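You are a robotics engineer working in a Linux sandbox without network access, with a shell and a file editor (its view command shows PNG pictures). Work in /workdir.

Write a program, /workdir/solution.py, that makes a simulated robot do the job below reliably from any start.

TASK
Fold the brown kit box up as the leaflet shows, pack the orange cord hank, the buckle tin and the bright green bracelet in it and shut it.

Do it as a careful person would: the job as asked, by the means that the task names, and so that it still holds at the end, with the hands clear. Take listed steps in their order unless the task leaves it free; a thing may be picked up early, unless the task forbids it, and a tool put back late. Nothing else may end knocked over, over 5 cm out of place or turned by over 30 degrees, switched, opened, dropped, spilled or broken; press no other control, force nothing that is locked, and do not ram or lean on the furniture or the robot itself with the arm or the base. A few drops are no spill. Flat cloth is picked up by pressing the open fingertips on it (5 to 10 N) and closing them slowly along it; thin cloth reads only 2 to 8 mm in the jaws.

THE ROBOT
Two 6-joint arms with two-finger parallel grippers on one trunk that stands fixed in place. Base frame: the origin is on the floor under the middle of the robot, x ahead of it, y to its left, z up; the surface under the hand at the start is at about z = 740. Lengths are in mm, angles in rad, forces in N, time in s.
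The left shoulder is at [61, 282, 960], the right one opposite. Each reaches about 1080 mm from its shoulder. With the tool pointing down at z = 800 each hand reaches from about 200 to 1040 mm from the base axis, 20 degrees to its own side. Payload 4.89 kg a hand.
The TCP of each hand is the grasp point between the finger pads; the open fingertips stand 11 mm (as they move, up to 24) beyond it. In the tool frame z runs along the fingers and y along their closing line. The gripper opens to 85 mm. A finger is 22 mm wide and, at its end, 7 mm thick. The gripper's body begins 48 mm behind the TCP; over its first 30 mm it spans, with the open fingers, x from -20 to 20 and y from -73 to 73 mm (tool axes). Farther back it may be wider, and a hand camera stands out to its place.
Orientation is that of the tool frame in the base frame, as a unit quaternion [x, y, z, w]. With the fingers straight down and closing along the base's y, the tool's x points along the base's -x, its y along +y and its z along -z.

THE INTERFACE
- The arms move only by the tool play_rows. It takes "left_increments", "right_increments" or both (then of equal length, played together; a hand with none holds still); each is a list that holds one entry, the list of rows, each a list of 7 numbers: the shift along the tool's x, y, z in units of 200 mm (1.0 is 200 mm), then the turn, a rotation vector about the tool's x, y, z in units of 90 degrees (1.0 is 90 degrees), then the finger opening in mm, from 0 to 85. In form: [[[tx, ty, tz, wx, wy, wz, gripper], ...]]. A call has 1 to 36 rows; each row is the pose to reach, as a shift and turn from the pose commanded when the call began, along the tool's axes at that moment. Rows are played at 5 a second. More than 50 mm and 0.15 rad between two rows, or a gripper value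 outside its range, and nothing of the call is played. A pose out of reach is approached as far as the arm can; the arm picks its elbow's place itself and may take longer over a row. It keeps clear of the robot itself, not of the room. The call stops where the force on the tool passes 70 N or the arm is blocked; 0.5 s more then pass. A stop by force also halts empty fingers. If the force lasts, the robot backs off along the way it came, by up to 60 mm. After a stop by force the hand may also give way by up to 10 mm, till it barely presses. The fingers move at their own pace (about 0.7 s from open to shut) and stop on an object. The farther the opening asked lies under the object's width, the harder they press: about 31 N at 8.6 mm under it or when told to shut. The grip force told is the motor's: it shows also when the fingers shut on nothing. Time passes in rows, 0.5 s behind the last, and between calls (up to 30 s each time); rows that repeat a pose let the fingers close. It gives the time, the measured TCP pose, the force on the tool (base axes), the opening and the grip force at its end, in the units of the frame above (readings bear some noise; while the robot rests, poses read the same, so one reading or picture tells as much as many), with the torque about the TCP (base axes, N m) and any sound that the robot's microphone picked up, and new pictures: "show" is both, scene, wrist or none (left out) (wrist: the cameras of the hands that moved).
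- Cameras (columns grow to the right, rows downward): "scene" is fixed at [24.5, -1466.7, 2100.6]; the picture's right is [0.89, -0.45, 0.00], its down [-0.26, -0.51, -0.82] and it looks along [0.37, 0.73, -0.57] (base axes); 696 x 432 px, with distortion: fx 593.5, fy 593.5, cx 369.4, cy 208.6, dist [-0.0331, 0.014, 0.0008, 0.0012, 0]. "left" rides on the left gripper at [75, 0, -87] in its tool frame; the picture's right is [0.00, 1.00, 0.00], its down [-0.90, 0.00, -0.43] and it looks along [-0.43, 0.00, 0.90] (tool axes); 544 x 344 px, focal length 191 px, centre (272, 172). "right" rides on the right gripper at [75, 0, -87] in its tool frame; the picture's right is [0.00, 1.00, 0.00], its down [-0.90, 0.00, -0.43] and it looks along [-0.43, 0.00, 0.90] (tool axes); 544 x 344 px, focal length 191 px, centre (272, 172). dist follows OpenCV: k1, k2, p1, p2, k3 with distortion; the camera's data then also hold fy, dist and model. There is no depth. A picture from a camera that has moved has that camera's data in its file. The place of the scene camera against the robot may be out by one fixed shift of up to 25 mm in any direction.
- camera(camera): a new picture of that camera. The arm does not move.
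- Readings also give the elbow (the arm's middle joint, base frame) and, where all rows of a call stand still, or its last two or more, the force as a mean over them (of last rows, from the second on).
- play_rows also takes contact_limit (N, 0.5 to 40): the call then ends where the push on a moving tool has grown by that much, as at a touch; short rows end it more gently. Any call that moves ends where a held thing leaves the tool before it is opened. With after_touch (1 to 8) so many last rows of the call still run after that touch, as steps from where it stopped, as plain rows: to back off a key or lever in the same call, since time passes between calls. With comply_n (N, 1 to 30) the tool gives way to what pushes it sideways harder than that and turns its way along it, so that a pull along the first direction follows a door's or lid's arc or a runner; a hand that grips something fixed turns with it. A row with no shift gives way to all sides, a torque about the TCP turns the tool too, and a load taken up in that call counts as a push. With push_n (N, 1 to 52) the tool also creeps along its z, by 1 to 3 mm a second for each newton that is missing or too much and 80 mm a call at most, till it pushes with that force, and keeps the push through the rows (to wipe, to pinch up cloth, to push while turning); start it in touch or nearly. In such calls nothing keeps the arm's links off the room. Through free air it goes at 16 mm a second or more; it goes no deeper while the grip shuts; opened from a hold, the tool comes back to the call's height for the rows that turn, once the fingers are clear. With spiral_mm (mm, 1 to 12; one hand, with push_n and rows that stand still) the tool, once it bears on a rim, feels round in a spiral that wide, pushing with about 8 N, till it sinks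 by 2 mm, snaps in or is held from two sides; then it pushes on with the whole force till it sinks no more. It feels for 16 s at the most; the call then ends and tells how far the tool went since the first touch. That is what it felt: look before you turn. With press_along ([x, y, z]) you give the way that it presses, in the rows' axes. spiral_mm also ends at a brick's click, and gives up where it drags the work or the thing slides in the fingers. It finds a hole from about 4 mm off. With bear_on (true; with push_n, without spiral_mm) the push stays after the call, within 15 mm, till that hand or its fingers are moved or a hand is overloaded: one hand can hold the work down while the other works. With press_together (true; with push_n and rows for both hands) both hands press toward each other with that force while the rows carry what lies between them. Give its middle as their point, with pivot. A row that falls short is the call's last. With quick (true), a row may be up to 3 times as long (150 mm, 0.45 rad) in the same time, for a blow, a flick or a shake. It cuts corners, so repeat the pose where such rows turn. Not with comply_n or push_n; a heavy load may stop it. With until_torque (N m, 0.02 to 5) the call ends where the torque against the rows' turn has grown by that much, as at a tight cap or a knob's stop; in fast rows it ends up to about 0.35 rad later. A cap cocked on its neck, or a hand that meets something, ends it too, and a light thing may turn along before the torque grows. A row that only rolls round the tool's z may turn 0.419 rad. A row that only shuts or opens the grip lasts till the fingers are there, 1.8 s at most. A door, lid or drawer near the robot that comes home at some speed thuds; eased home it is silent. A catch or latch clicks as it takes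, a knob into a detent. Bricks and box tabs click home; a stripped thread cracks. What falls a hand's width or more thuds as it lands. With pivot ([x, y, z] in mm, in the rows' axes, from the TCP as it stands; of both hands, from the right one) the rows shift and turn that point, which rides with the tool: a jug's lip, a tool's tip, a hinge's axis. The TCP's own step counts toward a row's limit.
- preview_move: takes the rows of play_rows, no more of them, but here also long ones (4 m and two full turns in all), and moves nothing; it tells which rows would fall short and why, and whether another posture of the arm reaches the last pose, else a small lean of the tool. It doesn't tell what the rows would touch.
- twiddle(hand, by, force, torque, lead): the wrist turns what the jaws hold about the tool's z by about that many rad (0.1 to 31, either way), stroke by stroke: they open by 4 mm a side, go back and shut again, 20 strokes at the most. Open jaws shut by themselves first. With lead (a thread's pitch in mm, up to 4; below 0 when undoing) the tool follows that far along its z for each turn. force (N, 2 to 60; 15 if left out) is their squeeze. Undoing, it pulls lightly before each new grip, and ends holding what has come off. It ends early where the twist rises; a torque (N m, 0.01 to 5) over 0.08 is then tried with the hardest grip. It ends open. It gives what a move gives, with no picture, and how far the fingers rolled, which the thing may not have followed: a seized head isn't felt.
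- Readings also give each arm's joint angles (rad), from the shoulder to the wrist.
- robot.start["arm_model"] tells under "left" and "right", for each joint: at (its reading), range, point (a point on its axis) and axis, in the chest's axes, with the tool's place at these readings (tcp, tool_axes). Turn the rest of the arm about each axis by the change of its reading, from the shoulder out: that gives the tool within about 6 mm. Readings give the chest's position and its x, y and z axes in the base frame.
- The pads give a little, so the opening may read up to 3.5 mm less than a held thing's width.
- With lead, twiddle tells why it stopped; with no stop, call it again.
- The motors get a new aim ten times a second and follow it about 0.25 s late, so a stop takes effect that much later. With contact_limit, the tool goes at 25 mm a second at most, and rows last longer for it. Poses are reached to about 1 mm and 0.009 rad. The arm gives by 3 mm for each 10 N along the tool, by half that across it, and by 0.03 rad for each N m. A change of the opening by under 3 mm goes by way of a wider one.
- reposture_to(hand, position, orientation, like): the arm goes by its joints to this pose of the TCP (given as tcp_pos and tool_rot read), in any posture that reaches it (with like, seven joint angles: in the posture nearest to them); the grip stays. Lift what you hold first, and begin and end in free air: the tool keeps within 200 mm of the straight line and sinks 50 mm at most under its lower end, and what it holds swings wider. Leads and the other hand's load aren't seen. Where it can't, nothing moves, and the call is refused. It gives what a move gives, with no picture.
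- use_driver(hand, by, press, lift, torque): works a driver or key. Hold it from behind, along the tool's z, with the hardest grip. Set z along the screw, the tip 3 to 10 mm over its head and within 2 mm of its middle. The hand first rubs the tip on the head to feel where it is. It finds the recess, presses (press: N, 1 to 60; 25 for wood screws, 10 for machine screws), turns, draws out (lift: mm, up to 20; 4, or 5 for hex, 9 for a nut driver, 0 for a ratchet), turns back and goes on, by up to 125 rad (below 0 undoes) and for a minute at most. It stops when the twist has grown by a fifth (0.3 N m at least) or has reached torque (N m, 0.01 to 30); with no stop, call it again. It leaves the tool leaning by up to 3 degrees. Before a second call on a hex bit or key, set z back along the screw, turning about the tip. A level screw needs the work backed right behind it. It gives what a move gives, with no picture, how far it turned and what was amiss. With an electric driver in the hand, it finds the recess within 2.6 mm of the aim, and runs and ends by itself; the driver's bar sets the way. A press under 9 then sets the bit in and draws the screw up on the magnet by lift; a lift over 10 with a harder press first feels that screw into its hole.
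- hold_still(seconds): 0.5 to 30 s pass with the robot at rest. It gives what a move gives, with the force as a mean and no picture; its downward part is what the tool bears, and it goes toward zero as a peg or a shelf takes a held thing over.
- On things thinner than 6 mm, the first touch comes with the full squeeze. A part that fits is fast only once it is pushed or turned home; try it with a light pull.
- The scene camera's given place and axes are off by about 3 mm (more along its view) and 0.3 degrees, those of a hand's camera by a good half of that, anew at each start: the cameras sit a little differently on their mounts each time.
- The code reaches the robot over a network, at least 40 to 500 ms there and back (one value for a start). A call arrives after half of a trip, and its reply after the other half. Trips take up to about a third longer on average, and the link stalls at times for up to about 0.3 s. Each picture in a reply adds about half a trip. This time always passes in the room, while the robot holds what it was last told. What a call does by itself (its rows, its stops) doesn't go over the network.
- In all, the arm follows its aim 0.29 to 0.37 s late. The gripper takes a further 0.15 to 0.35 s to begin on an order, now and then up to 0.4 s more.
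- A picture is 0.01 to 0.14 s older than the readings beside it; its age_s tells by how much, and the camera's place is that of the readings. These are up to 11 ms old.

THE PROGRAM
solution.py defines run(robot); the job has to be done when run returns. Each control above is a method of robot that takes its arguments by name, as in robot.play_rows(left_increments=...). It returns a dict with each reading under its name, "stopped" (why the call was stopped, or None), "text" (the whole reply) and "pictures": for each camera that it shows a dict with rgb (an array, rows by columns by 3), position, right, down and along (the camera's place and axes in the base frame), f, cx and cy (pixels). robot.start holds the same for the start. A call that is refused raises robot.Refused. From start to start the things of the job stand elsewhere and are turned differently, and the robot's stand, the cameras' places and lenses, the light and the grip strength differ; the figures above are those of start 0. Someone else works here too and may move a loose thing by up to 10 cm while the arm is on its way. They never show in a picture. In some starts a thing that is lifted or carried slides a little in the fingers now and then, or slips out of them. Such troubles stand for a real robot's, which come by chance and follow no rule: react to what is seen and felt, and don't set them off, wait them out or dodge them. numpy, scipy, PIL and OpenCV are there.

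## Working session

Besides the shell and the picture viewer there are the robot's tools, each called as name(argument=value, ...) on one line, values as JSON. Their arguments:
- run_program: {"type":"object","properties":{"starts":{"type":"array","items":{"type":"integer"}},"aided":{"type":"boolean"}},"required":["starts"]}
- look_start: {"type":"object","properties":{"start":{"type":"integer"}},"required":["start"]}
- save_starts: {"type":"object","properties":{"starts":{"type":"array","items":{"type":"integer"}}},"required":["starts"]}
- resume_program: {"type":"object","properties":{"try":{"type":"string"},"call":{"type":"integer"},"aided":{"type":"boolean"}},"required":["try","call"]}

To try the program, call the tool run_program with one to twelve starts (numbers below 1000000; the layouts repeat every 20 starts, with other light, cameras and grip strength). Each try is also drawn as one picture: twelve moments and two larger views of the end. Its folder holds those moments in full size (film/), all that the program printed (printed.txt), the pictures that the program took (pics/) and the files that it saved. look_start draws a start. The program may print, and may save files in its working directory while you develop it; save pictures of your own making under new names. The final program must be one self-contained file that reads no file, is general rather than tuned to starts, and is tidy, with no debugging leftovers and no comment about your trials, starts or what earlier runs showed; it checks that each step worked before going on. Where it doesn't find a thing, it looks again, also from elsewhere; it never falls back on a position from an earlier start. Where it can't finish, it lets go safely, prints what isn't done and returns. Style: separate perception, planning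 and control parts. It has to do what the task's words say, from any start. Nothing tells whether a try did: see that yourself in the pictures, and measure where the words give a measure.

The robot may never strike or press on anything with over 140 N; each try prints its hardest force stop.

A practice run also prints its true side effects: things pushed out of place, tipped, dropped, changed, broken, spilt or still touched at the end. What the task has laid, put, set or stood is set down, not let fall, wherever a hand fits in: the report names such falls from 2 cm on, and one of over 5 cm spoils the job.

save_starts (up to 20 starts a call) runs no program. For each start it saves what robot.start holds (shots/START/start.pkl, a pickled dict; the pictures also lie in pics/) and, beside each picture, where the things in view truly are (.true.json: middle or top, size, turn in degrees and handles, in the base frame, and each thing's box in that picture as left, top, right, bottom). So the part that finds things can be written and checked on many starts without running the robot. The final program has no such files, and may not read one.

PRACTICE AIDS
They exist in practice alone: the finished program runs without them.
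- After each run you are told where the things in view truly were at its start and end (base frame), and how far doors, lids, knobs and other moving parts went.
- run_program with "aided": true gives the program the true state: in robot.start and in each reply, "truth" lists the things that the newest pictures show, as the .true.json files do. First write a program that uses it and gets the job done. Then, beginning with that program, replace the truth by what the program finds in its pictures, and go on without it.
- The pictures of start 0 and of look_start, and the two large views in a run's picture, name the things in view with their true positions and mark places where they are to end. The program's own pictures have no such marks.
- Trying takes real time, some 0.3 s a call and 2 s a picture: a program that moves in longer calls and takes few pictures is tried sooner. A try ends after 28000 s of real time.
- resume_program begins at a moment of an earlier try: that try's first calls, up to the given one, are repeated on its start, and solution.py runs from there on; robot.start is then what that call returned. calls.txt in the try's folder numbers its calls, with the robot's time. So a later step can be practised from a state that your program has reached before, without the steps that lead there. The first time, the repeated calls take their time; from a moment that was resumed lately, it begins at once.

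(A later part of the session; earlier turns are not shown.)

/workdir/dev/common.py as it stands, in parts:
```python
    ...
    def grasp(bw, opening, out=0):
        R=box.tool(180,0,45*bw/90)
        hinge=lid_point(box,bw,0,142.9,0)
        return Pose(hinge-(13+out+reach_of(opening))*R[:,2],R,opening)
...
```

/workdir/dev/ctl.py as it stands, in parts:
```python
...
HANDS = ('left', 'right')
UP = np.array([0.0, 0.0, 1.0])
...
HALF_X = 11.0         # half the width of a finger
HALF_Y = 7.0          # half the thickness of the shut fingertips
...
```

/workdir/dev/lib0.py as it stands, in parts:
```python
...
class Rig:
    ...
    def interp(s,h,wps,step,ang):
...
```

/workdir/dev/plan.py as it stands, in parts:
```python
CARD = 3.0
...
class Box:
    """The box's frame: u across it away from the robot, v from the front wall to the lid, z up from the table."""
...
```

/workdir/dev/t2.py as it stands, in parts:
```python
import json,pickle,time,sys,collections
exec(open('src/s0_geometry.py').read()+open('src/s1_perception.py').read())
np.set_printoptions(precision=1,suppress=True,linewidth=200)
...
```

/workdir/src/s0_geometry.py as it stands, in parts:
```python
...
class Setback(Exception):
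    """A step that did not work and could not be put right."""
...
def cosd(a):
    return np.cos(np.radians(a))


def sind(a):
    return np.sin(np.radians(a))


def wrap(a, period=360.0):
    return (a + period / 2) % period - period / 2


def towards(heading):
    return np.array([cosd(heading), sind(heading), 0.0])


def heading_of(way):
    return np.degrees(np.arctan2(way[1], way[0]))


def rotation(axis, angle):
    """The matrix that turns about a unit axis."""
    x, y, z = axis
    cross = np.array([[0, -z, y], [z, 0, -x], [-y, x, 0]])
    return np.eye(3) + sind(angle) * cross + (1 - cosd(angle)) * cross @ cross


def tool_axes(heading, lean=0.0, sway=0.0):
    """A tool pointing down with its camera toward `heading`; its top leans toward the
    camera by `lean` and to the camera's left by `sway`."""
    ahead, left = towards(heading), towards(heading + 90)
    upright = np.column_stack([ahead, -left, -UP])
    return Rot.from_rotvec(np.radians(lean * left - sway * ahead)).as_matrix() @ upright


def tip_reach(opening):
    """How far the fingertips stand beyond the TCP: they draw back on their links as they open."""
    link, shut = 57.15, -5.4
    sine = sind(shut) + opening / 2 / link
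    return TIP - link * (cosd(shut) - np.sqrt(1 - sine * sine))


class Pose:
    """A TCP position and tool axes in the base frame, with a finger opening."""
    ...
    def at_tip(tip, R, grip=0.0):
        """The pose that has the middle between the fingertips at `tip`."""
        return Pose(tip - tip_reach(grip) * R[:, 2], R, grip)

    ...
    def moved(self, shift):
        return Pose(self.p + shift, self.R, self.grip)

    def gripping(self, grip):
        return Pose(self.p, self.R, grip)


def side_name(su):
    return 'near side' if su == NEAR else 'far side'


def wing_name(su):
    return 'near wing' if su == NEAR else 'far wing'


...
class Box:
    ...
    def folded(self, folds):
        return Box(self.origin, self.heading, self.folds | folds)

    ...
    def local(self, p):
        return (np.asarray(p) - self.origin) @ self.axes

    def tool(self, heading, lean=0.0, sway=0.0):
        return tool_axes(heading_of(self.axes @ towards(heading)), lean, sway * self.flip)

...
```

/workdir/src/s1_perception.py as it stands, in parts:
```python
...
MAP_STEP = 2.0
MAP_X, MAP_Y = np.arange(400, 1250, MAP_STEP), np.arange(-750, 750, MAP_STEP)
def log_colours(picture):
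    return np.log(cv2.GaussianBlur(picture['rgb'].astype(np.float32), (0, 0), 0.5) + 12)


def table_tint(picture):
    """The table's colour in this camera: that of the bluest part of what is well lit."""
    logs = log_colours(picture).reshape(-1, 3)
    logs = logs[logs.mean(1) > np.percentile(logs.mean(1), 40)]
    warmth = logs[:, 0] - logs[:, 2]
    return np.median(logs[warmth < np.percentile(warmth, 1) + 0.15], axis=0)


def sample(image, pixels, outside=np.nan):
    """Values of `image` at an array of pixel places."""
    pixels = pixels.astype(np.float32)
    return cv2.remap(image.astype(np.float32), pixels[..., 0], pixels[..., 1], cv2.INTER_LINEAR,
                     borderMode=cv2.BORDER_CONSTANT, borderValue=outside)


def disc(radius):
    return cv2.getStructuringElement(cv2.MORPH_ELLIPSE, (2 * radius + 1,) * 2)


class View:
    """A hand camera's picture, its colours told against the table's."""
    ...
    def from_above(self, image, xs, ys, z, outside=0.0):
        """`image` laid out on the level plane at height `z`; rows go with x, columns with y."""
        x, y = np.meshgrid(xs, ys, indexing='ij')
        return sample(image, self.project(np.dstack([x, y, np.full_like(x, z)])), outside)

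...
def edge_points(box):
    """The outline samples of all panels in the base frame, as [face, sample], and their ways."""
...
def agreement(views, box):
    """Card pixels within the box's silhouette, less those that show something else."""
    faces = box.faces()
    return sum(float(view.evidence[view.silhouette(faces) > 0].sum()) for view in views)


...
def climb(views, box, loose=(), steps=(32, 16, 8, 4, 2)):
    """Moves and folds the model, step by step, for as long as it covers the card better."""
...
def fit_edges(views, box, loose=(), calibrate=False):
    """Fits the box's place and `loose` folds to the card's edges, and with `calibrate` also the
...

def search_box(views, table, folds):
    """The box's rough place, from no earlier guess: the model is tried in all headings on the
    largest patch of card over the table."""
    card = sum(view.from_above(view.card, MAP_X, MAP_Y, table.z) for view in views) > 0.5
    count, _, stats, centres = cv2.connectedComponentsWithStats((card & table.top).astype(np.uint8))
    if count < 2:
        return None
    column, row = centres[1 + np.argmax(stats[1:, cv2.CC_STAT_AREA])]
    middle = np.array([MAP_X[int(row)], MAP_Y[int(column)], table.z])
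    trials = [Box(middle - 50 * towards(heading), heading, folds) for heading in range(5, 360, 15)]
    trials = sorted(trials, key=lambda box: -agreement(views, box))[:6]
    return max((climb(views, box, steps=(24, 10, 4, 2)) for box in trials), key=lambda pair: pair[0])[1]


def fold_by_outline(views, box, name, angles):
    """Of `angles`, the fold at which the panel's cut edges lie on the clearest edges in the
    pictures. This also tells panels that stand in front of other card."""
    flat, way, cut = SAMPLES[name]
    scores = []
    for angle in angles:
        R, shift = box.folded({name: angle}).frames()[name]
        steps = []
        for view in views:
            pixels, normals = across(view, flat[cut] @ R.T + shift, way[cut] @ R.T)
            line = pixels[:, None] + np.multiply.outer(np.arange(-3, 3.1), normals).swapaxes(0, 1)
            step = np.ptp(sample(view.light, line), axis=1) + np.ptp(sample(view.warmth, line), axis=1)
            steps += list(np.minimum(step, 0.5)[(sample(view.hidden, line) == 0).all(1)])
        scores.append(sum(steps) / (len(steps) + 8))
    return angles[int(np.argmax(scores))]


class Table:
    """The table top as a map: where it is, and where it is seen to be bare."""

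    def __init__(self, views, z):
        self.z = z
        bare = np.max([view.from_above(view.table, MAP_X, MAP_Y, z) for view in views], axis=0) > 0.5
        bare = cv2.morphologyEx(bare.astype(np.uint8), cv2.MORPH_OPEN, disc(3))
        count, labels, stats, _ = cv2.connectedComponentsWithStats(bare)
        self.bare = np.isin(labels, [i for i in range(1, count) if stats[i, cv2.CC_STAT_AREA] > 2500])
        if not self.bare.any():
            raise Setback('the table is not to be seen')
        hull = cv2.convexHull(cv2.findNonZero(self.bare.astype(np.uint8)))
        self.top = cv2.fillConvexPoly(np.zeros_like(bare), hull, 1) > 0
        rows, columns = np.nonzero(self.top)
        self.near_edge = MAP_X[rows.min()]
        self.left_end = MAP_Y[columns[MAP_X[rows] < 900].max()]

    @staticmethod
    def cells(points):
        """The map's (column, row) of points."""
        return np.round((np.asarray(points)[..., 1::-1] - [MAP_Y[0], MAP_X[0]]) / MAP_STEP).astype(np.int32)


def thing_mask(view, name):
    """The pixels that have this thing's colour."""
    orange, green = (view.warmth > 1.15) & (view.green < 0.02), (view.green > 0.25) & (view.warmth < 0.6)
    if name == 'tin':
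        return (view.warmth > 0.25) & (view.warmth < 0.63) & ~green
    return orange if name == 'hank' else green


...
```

```bash
cd /workdir/src; python3 - <<'E'
s=open('s1_perception.py').read()
old=s[s.index('def table_tint'):s.index('def sample(')]
new='''def table_tint(picture):
    """The table's colour in this camera: what is clearly bluer than the black gripper."""
    logs = log_colours(picture)
    warmth = logs[..., 0] - logs[..., 2]
    return np.median(logs[warmth <= max(np.median(warmth[-12:]) - 0.2, warmth.min())], axis=0)


'''
s=s.replace(old,new)
old=s[s.index('def search_box'):s.index('def fold_by_outline')]
new=old+'''def locate_box(views, box, loose=()):
    """The box's place and `loose` folds, from a guess; also the share of its outline found."""
    fitted, found = fit_edges(views, box, loose)
    if found < 0.75:
        fitted = climb(views, box)[1]
    for name in loose:
        expected = box.folds[name]
        angle = max(np.arange(0.0, 130.0, 6.0), key=lambda angle: (
            agreement(views, fitted.folded({name: angle})) - 1.5 * abs(angle - expected)))
        if abs(angle - fitted.folds[name]) > 9:
            fitted = fitted.folded({name: angle})
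    if len(loose) and found < 0.75:
        fitted = climb(views, fitted, loose, steps=(4, 2))[1]
    return fit_edges(views, fitted, loose)


'''
s=s.replace(old,new)
old=s[s.index('class Table'):s.index('def thing_mask')]
new='''class Table:
    """The table top: its height, its extent, and the foot of whatever large stands on it."""

    def __init__(self, views, z):
        def seen(images):
            return np.max([view.from_above(image, MAP_X, MAP_Y, z) for view, image in zip(views, images)], 0) > 0.5

        self.z = z
        bare = cv2.morphologyEx(seen(view.table for view in views).astype(np.uint8), cv2.MORPH_OPEN, disc(3))
        count, labels, stats, _ = cv2.connectedComponentsWithStats(bare)
        cells = cv2.findNonZero(np.isin(labels, 1 + np.nonzero(stats[1:, cv2.CC_STAT_AREA] > 2500)[0]).astype(np.uint8))
        if cells is None:
            raise Setback('the table is not to be seen')
        self.top = cv2.fillConvexPoly(np.zeros_like(bare), cv2.convexHull(cells), 1) > 0
        self.inset = MAP_STEP * cv2.distanceTransform(np.pad(self.top, 1).astype(np.uint8), cv2.DIST_L2, 3)[1:-1, 1:-1]
        rows, columns = np.nonzero(self.top)
        self.near_edge = MAP_X[rows.min()]
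        self.left_end = MAP_Y[columns[MAP_X[rows] < 900].max()]
        pale = seen((view.warmth > 0.2) & (view.warmth < 0.6) & (view.light > -0.1) for view in views)
        pale = cv2.morphologyEx((pale & (self.inset > 10) & (bare == 0)).astype(np.uint8), cv2.MORPH_CLOSE, disc(3))
        rows, columns = np.nonzero(cv2.morphologyEx(pale, cv2.MORPH_OPEN, np.ones((5, 35), np.uint8))[::4, ::4])
        self.clutter = np.column_stack([MAP_X[4 * rows], MAP_Y[4 * columns], np.full(len(rows), z)])

    def margin(self, p):
        """How far a point lies within the table's edge."""
        return self.inset[np.abs(MAP_X - p[0]).argmin(), np.abs(MAP_Y - p[1]).argmin()]


'''
s=s.replace(old,new)
s=s.replace("(view.warmth < 0.63) & ~green\n","(view.warmth < 0.63) & ~green & ~view.hidden\n")
s+='''class Eyes:
    """Takes pictures, and keeps what is known of each hand camera."""

    def __init__(self, robot):
        self.robot = robot
        self.tints = {}
        self.mounts = {hand: np.zeros(6) for hand in HANDS}

    def view(self, hand):
        picture = self.robot.camera(camera=hand)['pictures'][hand]
        if hand not in self.tints:
            self.tints[hand] = table_tint(picture)
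        return View(picture, hand, self.tints[hand], self.mounts[hand])

    def views(self, hands=HANDS):
        return [self.view(hand) for hand in hands]


'''
open('s1_perception.py','w').write(s)
E
cat > s2_planning.py <<'E'
# ======================================================================================
# Planning: where to work, how to grasp, and the fingers' paths
# ======================================================================================

GIVE = 0.45             # how far the arm yields, mm per N
GRIP_HEIGHT = 4.5       # of the fingertips over what a gripped thing lies on
PLACES = {'bracelet': (30.0, -4.0), 'tin': (-42.0, -8.0), 'hank': (0.0, 49.0)}      # in the box, in packing order
WORK_AREAS = ((175, -190, 315), (40, -330, 350))    # half width, least and greatest v that the hands need
BLANK_AREA = (140, -185, 312)

# A panel that is folded on its own: where along its crease it is caught and where pressed over,
# how far over (card springs back), at what radius, and the angles between which it should then rest.
Fold = namedtuple('Fold', 'name caught pressed over radius least rest')
SIDES = [Fold(side_name(su), 30, 40, 152, 36, 80, 90) for su in (NEAR, FAR)]
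LID_FOLDS = [*(Fold(wing_name(su), 205, 220, 160, 30, 85, 94) for su in (NEAR, FAR)),
             Fold('flap', 0, 0, 105, 30, 45, 60)]
Grasp = namedtuple('Grasp', 'hand pose heading lean sway')


class Reach:
    """Tells which poses an arm can take without stretching out or meeting the wall that
    stands behind the table's left end."""
    ELBOW, FOREARM_END = 3, 4

    def __init__(self, start, table):
        self.model, self.table = start['arm_model'], table
        self.chest, self.chest_axes = np.array(start['chest position']), np.array(start['chest axes']).T

    def chain(self, hand, angles):
        """The TCP, the tool's axes, and the joints' points and axes at these joint angles."""
        model, R, shift, points, axes = self.model[hand], self.chest_axes, self.chest, [], []
        for point, axis, at, angle in zip(model['point'], model['axis'], model['at'], angles):
            points.append(R @ point + shift)
            axes.append(R @ axis)
            turn = rotation(axes[-1], np.degrees(angle - at))
            R, shift = turn @ R, turn @ (shift - points[-1]) + points[-1]
        return R @ model['tcp'] + shift, R @ np.transpose(model['tool_axes']), np.array(points), np.array(axes)

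    def allows(self, hand, pose):
        angles, limits = np.array(self.model[hand]['at']), np.array(self.model[hand]['range'])
        limits[self.ELBOW, 0], limits[-1] = 0.3, (-np.inf, np.inf)
        worst = np.inf
        for _ in range(60):
            p, R, points, axes = self.chain(hand, angles)
            error = np.concatenate([(pose.p - p) / 300, Rot.from_matrix(pose.R @ R.T).as_rotvec()])
            size = np.linalg.norm(error)
            if size < 2e-3:
                return abs(wrap(np.degrees(angles[-1]))) < 160 and points[self.FOREARM_END, 1] < self.table.left_end - 30
            if size > 0.99 * worst:
                break
            worst, slopes = size, np.vstack([np.cross(axes, p - points).T / 300, axes.T])
            step = slopes.T @ np.linalg.solve(slopes @ slopes.T + 1e-3 * np.eye(6), error)
            angles = np.clip(angles + step * min(1, 0.4 / np.abs(step).max()), *limits.T)
        return False

    def first(self, hand, poses):
        """The first of these poses that the arm can take, else the last."""
        return next((pose for pose in poses if self.allows(hand, pose)), poses[-1])


def viewpoint(target, height, heading=180.0, lean=0.0, sway=0.0):
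    """Shut fingers, with the camera `height` over `target` and seeing it clear of them."""
    R = tool_axes(heading, lean, sway)
    sight = R @ [-sind(8), 0, cosd(8)]
    return Pose(target + sight * height / sight[2] - R @ CAMERA, R)


def overview(hand, table_z):
    return Pose.at_tip(np.array([600, 230 * SIDE[hand], table_z + 430]), tool_axes(180, 15))


def work_place(table, box):
    """Where both arms reach all round the box: across the robot's front, close to it."""
    origin = [max(678, table.near_edge + 74), min(0, table.left_end - 535), table.z]
    return Box(origin, 90 * box.flip, box.folds)


def slide_steps(box, goal, count=16):
    return [Box(box.origin + (goal.origin - box.origin) * part, box.heading + wrap(goal.heading - box.heading) * part)
            for part in np.linspace(0, 1, count + 1)]


def in_the_way(centre, radius, box, home):
    """Whether a thing here would be met by the hands at work, or by the blank as it slides home."""
    def meets(place, half_width, least, greatest):
        u, v, _ = place.local(centre)
        return np.hypot(max(abs(u) - half_width, 0), max(least - v, v - greatest, 0)) < radius

    return (any(meets(home, *area) for area in WORK_AREAS)
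            or any(meets(place, *BLANK_AREA) for place in slide_steps(box, home, 6)))


def obstacles(table, box, things):
    """Points that the gripper has to keep clear of."""
    points = [edge_points(box)[0][0], *(table.clutter + UP * z for z in (10, 50, 90))]
    for thing in things:
        kind = KINDS[thing.name]
        points.append([thing.centre + UP * kind.height + towards(thing.heading) * kind.length / 2 * cosd(a)
                       + towards(thing.heading + 90) * kind.width / 2 * sind(a) for a in range(0, 360, 20)])
    return np.vstack(points)


def intrusion(pose, points):
    """How deep the deepest of these points lies in the gripper or its camera; below 0 if none does."""
    x, y, z = ((points - pose.p) @ pose.R).T
    depth = tip_reach(pose.grip) - z
    half_x = np.interp(depth, [44, 45, 87, 88], [HALF_X, 20, 20, 40])
    half_y = np.minimum(pose.grip / 2 + np.interp(depth, [0, 37, 50, 87], [HALF_Y, 14, 32, 62]), 75)
    body = np.min([depth, half_x - np.abs(x), half_y - np.abs(y)], axis=0)
    camera = np.min([CAMERA[2] + 18 - z, 28 - np.abs(x - CAMERA[0]), 28 - np.abs(y)], axis=0)
    return max(body.max(), camera.max())


def gripping_pose(name, centre, heading, lean, sway, opening):
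    """The tool around a thing that lies at `centre`, its fingers as low as they may go."""
    kind, R = KINDS[name], tool_axes(heading, lean, sway)
    low = max(GRIP_HEIGHT, 2 + HALF_X * abs(R[2, 0]) + (opening / 2 + 2) * abs(R[2, 1]))
    tip = centre + UP * kind.height / 2 + R[:, 2] * (low - kind.height / 2) / R[2, 2]
    return Pose(tip - tip_reach(kind.width) * R[:, 2], R, opening)


def plan_grasp(thing, reach, points):
    """The most upright grasp that an arm reaches and that leaves room round the gripper."""
    kind = KINDS[thing.name]
    if thing.name == 'hank':
        headings = [(thing.heading + end + off, abs(off)) for end in (0, 180) for off in (0, -15, 15, -30, 30)]
    else:
        headings = [(heading, 0) for heading in range(0, 360, 15)]
    options = sorted(
        (abs(lean) + 0.5 * max(lean, 0) + 2.5 * abs(sway) + 0.7 * off + 0.02 * abs(wrap(heading - 180)), heading, lean, sway)
        for (heading, off), lean, sway in itertools.product(headings, range(-40, 41, 10), (0, -8, 8, -16, 16)))
    hand = 'left' if thing.centre[1] > 0 else 'right'
    across_it = kind.width if thing.name == 'hank' else kind.length
    for spare, room in ((22, 8), (10, 0), (8, -6)):
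        for _, heading, lean, sway in options:
            pose = gripping_pose(thing.name, thing.centre, heading, lean, sway, min(85, across_it + spare))
            if intrusion(pose, points) < -room and reach.allows(hand, pose):
                return Grasp(hand, pose, heading, lean, sway)
    raise Setback(f'the {thing.name} lies where no hand can take it')


def parking_spot(thing, grasp, reach, table, box, home, others):
    """The nearest free place that is out of the way and from which the thing is taken up upright."""
    radius = KINDS[thing.name].length / 2
    spots = [np.array([x, y * SIDE[grasp.hand], table.z]) for x in range(640, 980, 20) for y in range(120, 520, 20)]
    for gap, spot in itertools.product((45, 20), sorted(spots, key=lambda spot: np.linalg.norm(spot - thing.centre))):
        clear = (table.margin(spot) > radius + gap and not in_the_way(spot, radius + gap / 3, box, home)
                 and np.all(np.linalg.norm(table.clutter - spot, axis=1) > radius + gap + 20)
                 and all(np.linalg.norm(other.centre - spot) > radius + gap + KINDS[other.name].length / 2 for other in others))
        if clear and all(reach.allows(grasp.hand, gripping_pose(thing.name, spot + shift, heading, lean, sway, 0))
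                         for shift, heading, lean, sway in (([0, 0, 0], *grasp[2:]), ([15, 15, 0], 180, 0, 0))):
            return spot
    raise Setback(f'there is no free place for the {thing.name}')


def carry_route(box, start, end):
    """Points for a carried thing's underside: low over the table, round the raised lid on its far
    side, and over the walls."""
    over, low, outside = RIM + 8, 30.0, 200.0
    (u0, v0, _), (u1, v1, _) = box.local(start), box.local(end)
    lifted = box.point(u0, v0, over if abs(u0) < 160 and -140 < v0 < 240 else low)
    if v0 < -140:
        return [lifted, box.point(u1, -140, low), box.point(u1, -140, over), box.point(u1, v1, over)]
    if abs(u0) < 90 and abs(v0) < 75:
        return [lifted, box.point(u1, v1, over)]
    height = lifted[2] - box.origin[2]
    return [lifted, box.point(outside, v0, height), box.point(outside, v1, height),
            box.point(outside, v1, over), box.point(u1, v1, over)]


def lies_packed(box, thing):
    """Whether the thing lies within the walls and clear of where the wings and the flap come down."""
    kind, (u, v, _), turn = KINDS[thing.name], box.local(thing.centre), thing.heading - box.heading
    half_u = np.hypot(kind.length * sind(turn), kind.width * cosd(turn)) / 2
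    half_v = np.hypot(kind.length * cosd(turn), kind.width * sind(turn)) / 2
    return abs(u) + half_u < 77 and -53 < v - half_v and v + half_v < 77


def pressing(pose, force):
    return pose.moved(-UP * GIVE * force)


def holder(box, hand, v, z=CARD, lean=35.0, sway=0.0):
    """Shut fingers that lean away from the other hand, their lower edge on the box's middle line."""
    toward = 1 if hand == box.front_hand else -1
    R = box.tool(90 * toward, -lean, sway * toward)
    return Pose.at_tip(box.point(0, v, z) + HALF_X * R[:, 0] + UP * HALF_Y * abs(R[2, 1]), R)


def pusher(box, v, z, lean):
    """The front hand's shut fingers, their leading edge at (v, z)."""
    R = box.tool(90, -lean)
    return Pose.at_tip(box.point(0, v, z) - HALF_X * R[:, 0], R)


def straddle(box, first, second):
    """Open fingers on the box's middle line with their tips at two points (v, z), the lesser v first."""
    first, second = np.array(first, float), np.array(second, float)
    R = box.tool(180, 0, heading_of(second - first))
    return Pose.at_tip(box.point(0, *(first + second) / 2), R, np.linalg.norm(second - first))


class Crease:
    """A crease whose panel lay flat, worked at one place `along` it; `length` is the card beyond it."""

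    def __init__(self, box, name, along=0.0, length=None):
        panel = PANELS[name]
        self.box, self.heading, self.out = box, panel.out, box.axes @ towards(panel.out)
        self.hinge = box.point(*((panel.hinge[0], along) if panel.hinge[0] else panel.hinge), CARD / 2)
        self.length = length or np.max((np.array(panel.outline) - panel.hinge) @ towards(panel.out)[:2])

    def point(self, radius, angle, off=CARD / 2):
        """A point `radius` along the panel folded by `angle`, `off` outside its middle plane."""
        return (self.hinge + self.out * (radius * cosd(angle) + off * sind(angle))
                + UP * (radius * sind(angle) - off * cosd(angle)))

    def finger(self, contact, lean=0.0):
        """Shut fingers, camera outward, with their leading edge at `contact`."""
        R = self.box.tool(self.heading, lean)
        return Pose.at_tip(contact + HALF_X * R[:, 0], R)

    def lifting(self, bite, below, angles):
        """The fingers, pushed `bite` into the cut edge, take it round the crease."""
        return [self.finger(self.point(self.length - bite, angle) - UP * below) for angle in angles]

    def pushing_over(self, start, over, radius):
        """The fingers get under a panel that rests at `start` and press it over to `over`."""
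        if start < 45:
            path = [self.finger(self.point(self.length + 8, 0, -3))]
            for angle in np.linspace(start, 72, 5):
                contact = self.point(self.length, angle) - UP * (self.length * sind(72) - 0.62 * radius)
                path.append(self.finger(np.maximum(contact, [-np.inf, -np.inf, self.box.origin[2] + 4])))
        else:
            path = [self.finger(self.point(radius + 6, 30))]
        return path + [self.finger(self.point(np.interp(angle, [90, 130], [0.65 * radius, radius]), angle))
                       for angle in (90, *np.linspace(105, over, 7))]

    def letting_up(self, over, radius):
        path = [self.finger(self.point(radius, angle)) for angle in np.linspace(over, min(over, 110), 4)]
        clear = self.finger(self.point(radius + 5, 45, CARD))
        return path + [clear, clear.moved(UP * 60)]


def ear_sweep(box, su, sv):
    """The shut fingers come from outside and swing an ear in, round its upright crease."""
    outward = 15 if su == FAR else 22
    path = []
    for angle in (-55, *np.linspace(-45, 85, 10)):
        radius, z = np.interp(angle, [-45, 20], [38, 40]), np.interp(angle, [40, 100], [12, 24])
        off = CARD / 2 + HALF_X * abs(sind(angle)) + HALF_Y * abs(cosd(angle))
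        tip = box.point(su * (87 - radius * sind(angle) + off * cosd(angle)),
                        sv * (73.3 + radius * cosd(angle) + off * sind(angle)), z)
        path.append(Pose.at_tip(tip, box.tool(90 * sv, 0, -su * sv * np.interp(angle, [40, 85], [outward, 0]))))
    return path


def ear_pinch(box, su, sv, gap):
    """Two paths: the fingers open astride the side wall, then squeeze the ear toward it to `gap`."""
    def inner_pad(u, v, z, opening):
        return Pose.at_tip(box.point(su * (u + opening / 2), sv * v, z), box.tool(90 * sv), opening)

    astride = [inner_pad(48, 89, 24, opening) for opening in (20, 40, 62, 62, 62)]
    astride += [inner_pad(50, 70, 30, 62), inner_pad(52, 48, 30, 62)]
    squeeze = [inner_pad(np.interp(opening, [gap, 35, 62], [87.5 - gap, 56, 52]), 48, 26, opening)
               for opening in (50, 35, 22, gap)]
    return astride, squeeze


def rolling_paths(box):
    """Three paths. The open fingers push the front wall up and, turning upright, roll the inner
    wall over it; then they squeeze the two together while rising."""
    def on_inner_wall(angle, radius):
        return np.array([-69.7, 48.5]) + radius * np.array([sind(angle), cosd(angle)]) + CARD / 2 * towards(180 - angle)[:2]

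    def low_down(upper, opening):
        return straddle(box, upper - opening * towards(44)[:2], upper)

    lower, upper = np.array([-82, 27]), np.array([-45, 62.5])
    push = [low_down(np.array([-190, 30]), 22), low_down(np.array([-140, 40]), 30)]
    push += [straddle(box, lower + shift, upper + shift) for shift in ([-50, -10], [-20, -4], [0, 0])]
    roll = [straddle(box, outer, on_inner_wall(angle, radius))
            for outer, angle, radius in (((-80, 24), 90, 32), ((-79, 18), 120, 33), ((-79, 12), 140, 36))]
    roll.append(straddle(box, (-78, 11), (-48, 11)))
    squeeze = [straddle(box, (-78, z), (-78 + max(opening, 10), z)).gripping(opening)
               for opening, z in ((24, 11.5), (18, 13), (12, 15), (0, 18), (0, 22), (0, 26))]
    return push, roll, squeeze


def on_lid(back_wall, lid, radius, off=CARD / 2):
    """The (v, z) of a point `radius` along the lid's outside, at these folds."""
    slope = back_wall + lid
    return ([76.5, CARD / 2] + 47.2 * towards(back_wall)[:2] + radius * towards(slope)[:2] + off * towards(slope - 90)[:2])


def lid_end(box):
    return on_lid(box.folds['back wall'], box.folds['lid'], 142.9, 0)


def flap_pinch(box, back_wall, opening, out=0.0):
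    """The fingers round the standing flap, with the back wall folded this far."""
    R = box.tool(180, 0, back_wall / 2)
    return Pose.at_tip(box.point(0, *on_lid(back_wall, box.folds['lid'], 142.9, 0)) - (13 + out) * R[:, 2], R, opening)


def lid_bending_paths(box):
    """Two paths: from behind, the shut fingers push the back wall upright and bend the lid
    forward; then they let it spring back."""
    crease = Crease(box, 'back wall')
    push = [crease.finger(box.point(0, 280, 200)), crease.finger(box.point(0, 262, 75), 15),
            crease.finger(box.point(0, 232, 70), 32)]
    push += [crease.finger(crease.point(168, angle), np.interp(angle, [55, 88], [35, 15])) for angle in np.linspace(30, 88, 8)]
    push += [crease.finger(box.point(0, *on_lid(90, lid, 115)), 15) for lid in (15, 30, 46)]
    return push, [crease.finger(box.point(0, v, z), 15) for v, z in ((70, 160), (150, 150), (235, 130), (235, 230))]


def lid_approach(box):
    """The open fingers come from behind: the upper one for the lid, the lower for the back wall."""
    return [straddle(box, (v, z), np.array([v, z]) + opening * towards(-slant)[:2]) for v, z, opening, slant in (
        (245, 230, 60, 0), (240, 110, 60, 15), (195, 72, 62, 38), (150, 78, 64, 48), (115, 88, 66, 52), (85, 93, 70, 56))]


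def lid_straddle(box, lid, radius=68.0, lower=(76.5, 38.0)):
    """One finger keeps the back wall upright while the other bends the lid to this angle."""
    return straddle(box, on_lid(90, lid, radius), lower)


E
cat > s3_control.py <<'E'
# ======================================================================================
# Control: moving the arms
# ======================================================================================

class Stopped(Setback):
    """A move that ended early: the tool met something, or lost what it carried."""


class Arms:
    """Plays paths of absolute poses, and keeps track of what was commanded."""
    ROWS = 36

    def __init__(self, robot):
        self.robot = robot
        self.last = robot.hold_still(seconds=0.5)
        self.aim = {hand: self.measured(hand).gripping(np.clip(self.width(hand), 0, 85)) for hand in HANDS}

    def measured(self, hand):
        return Pose(self.last[hand + '_tcp_pos'], Rot.from_quat(self.last[hand + '_tool_rot']).as_matrix())

    def force(self, hand):
        return np.array(self.last.get(hand + '_mean force') or self.last[hand + '_wrist_force'])

    def width(self, hand):
        return self.last[hand + '_gripper_width']

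    def wait(self, seconds):
        self.last = self.robot.hold_still(seconds=seconds)

    def _rows(self, hand, path, step, turn):
        rows, a = [], self.aim[hand]
        for b in path:
            spin = Rot.from_matrix(a.R.T @ b.R).as_rotvec()
            count = max(1, int(np.ceil(max(np.linalg.norm(b.p - a.p) / step, np.linalg.norm(spin) / turn) - 1e-6)))
            rows += [Pose(a.p + (b.p - a.p) * part, a.R @ Rot.from_rotvec(spin * part).as_matrix(), b.grip)
                     for part in np.linspace(0, 1, count + 1)[1:]]
            a = b
        return rows

    def _send(self, rows, **options):
        for hand, poses in rows.items():
            a = self.aim[hand]
            options[hand + '_increments'] = [[
                [*(a.R.T @ (b.p - a.p) / 200).tolist(),
                 *(Rot.from_matrix(a.R.T @ b.R).as_rotvec() / (np.pi / 2)).tolist(), b.grip] for b in poses]]
        self.last = self.robot.play_rows(**options)
        stopped = self.last['stopped']
        if stopped:
            self.wait(0.8)
        for hand in HANDS:
            aim, now = rows[hand][-1] if hand in rows else self.aim[hand], self.measured(hand)
            fell_short = np.linalg.norm(now.p - aim.p) > 6 + 1.5 * GIVE * np.linalg.norm(self.force(hand))
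            self.aim[hand] = now.gripping(aim.grip) if stopped or fell_short else aim
        return stopped

    def play(self, paths, step=40.0, turn=0.14, rest=0, touch=None, carrying=False):
        """Moves each hand in `paths` through its poses, by `step` mm and `turn` rad a row at most,
        and stays for `rest` rows. Returns whether a touch of `touch` N ended it. Card that slips
        past the fingers stops a call too; unless something is being carried, the move goes on."""
        rows = {hand: self._rows(hand, path, step, turn) for hand, path in paths.items()}
        count = max(map(len, rows.values())) + rest
        rows = {hand: poses + poses[-1:] * (count - len(poses)) for hand, poses in rows.items()}
        idle = {hand: self.aim[hand] for hand in HANDS if hand not in rows}
        options = {'contact_limit': touch} if touch else {}
        for _ in range(count // self.ROWS + 12):
            stopped = self._send({hand: poses[:self.ROWS] for hand, poses in rows.items()}, **options)
            if stopped and (carrying or 'left the tool' not in stopped):
                if idle:
                    self._send({hand: self._rows(hand, [pose, pose], 25.0, 0.14) for hand, pose in idle.items()})
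                if touch and 'as was asked' in stopped:
                    return True
                raise Stopped(stopped)
            row = re.search(r'row (\d+)', stopped or '')
            done = max(1, int(row.group(1)) - 1) if row else 1 if stopped else self.ROWS
            rows = {hand: poses[done:] or (poses[-1:] if stopped else []) for hand, poses in rows.items()}
            count = max(map(len, rows.values()))
            if not count:
                return False
            if stopped:
                rows.update({hand: [pose] * count for hand, pose in idle.items()})
            bridges = {hand: self._rows(hand, poses[:1], 25.0 if hand in idle else min(45.0, 2 * step), 0.14)
                       for hand, poses in rows.items()}
            longest = max(map(len, bridges.values()))
            rows = {hand: bridge + bridge[-1:] * (longest - len(bridge)) + rows[hand][1:] for hand, bridge in bridges.items()}
        raise Stopped('the move was stopped again and again')

    def move(self, hand, *path, **options):
        return self.play({hand: path}, **options)

    def grip(self, hand, opening, rest=4):
        self.move(hand, self.aim[hand].gripping(opening), rest=rest)

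    def bear(self, hands, force):
        """Shifts the hands until each presses straight down with this force."""
        for _ in range(2):
            errors = {hand: self.force(hand) - UP * force for hand in hands}
            if max(map(np.linalg.norm, errors.values())) < 3:
                break
            self.play({hand: [self.aim[hand].moved(np.clip(0.85 * GIVE * error, -6, 6))]
                       for hand, error in errors.items()}, step=4, rest=2)

    def press(self, poses, force):
        """From just above, presses the fingers on what lies at these poses."""
        self.play({hand: [pose.moved(UP * 3), pressing(pose, force)] for hand, pose in poses.items()}, step=4, rest=2)

    @staticmethod
    def _roll(hand, pose):
        """The heading back along the arm (the middle of the wrist's range), and the camera's from it."""
        reach = pose.p[:2] - 150 * pose.R[:2, 2] - [60, 420 * SIDE[hand]]
        back = heading_of(reach) + 180 + SIDE[hand] * np.degrees(np.arcsin(min(1, 130 / np.linalg.norm(reach))))
        upright = Rot.align_vectors([-UP], [pose.R[:, 2]])[0].apply(pose.R[:, 0])
        return back, wrap(heading_of(upright) - back)

    def _route(self, hand, goal, height):
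        a = self.aim[hand].moved(UP * max(0.0, height - self.aim[hand].tip[2]))
        b = goal.moved(UP * max(0.0, height - goal.tip[2]))
        (back_a, roll_a), (back_b, roll_b) = self._roll(hand, a), self._roll(hand, b)
        if abs(roll_a - roll_b) < 150:
            return [a, b, goal]
        heading = back_a + wrap(back_b - back_a) / 2 + (roll_a + roll_b) / 2
        return [a, Pose.at_tip((a.tip + b.tip) / 2, tool_axes(heading), goal.grip), b, goal]

    def travel(self, goals, height):
        """Through free air: up till the fingertips are at `height`, across while turning the way
        that the wrist allows, and down."""
        self.play({hand: self._route(hand, goal, height) for hand, goal in goals.items()})
        missed = {hand: [goal] for hand, goal in goals.items() if np.linalg.norm(self.measured(hand).p - goal.p) > 2.5}
        if missed:
            self.aim.update({hand: self.measured(hand).gripping(goals[hand].grip) for hand in missed})
            self.play(missed)


E
```

```text
(no output)
```

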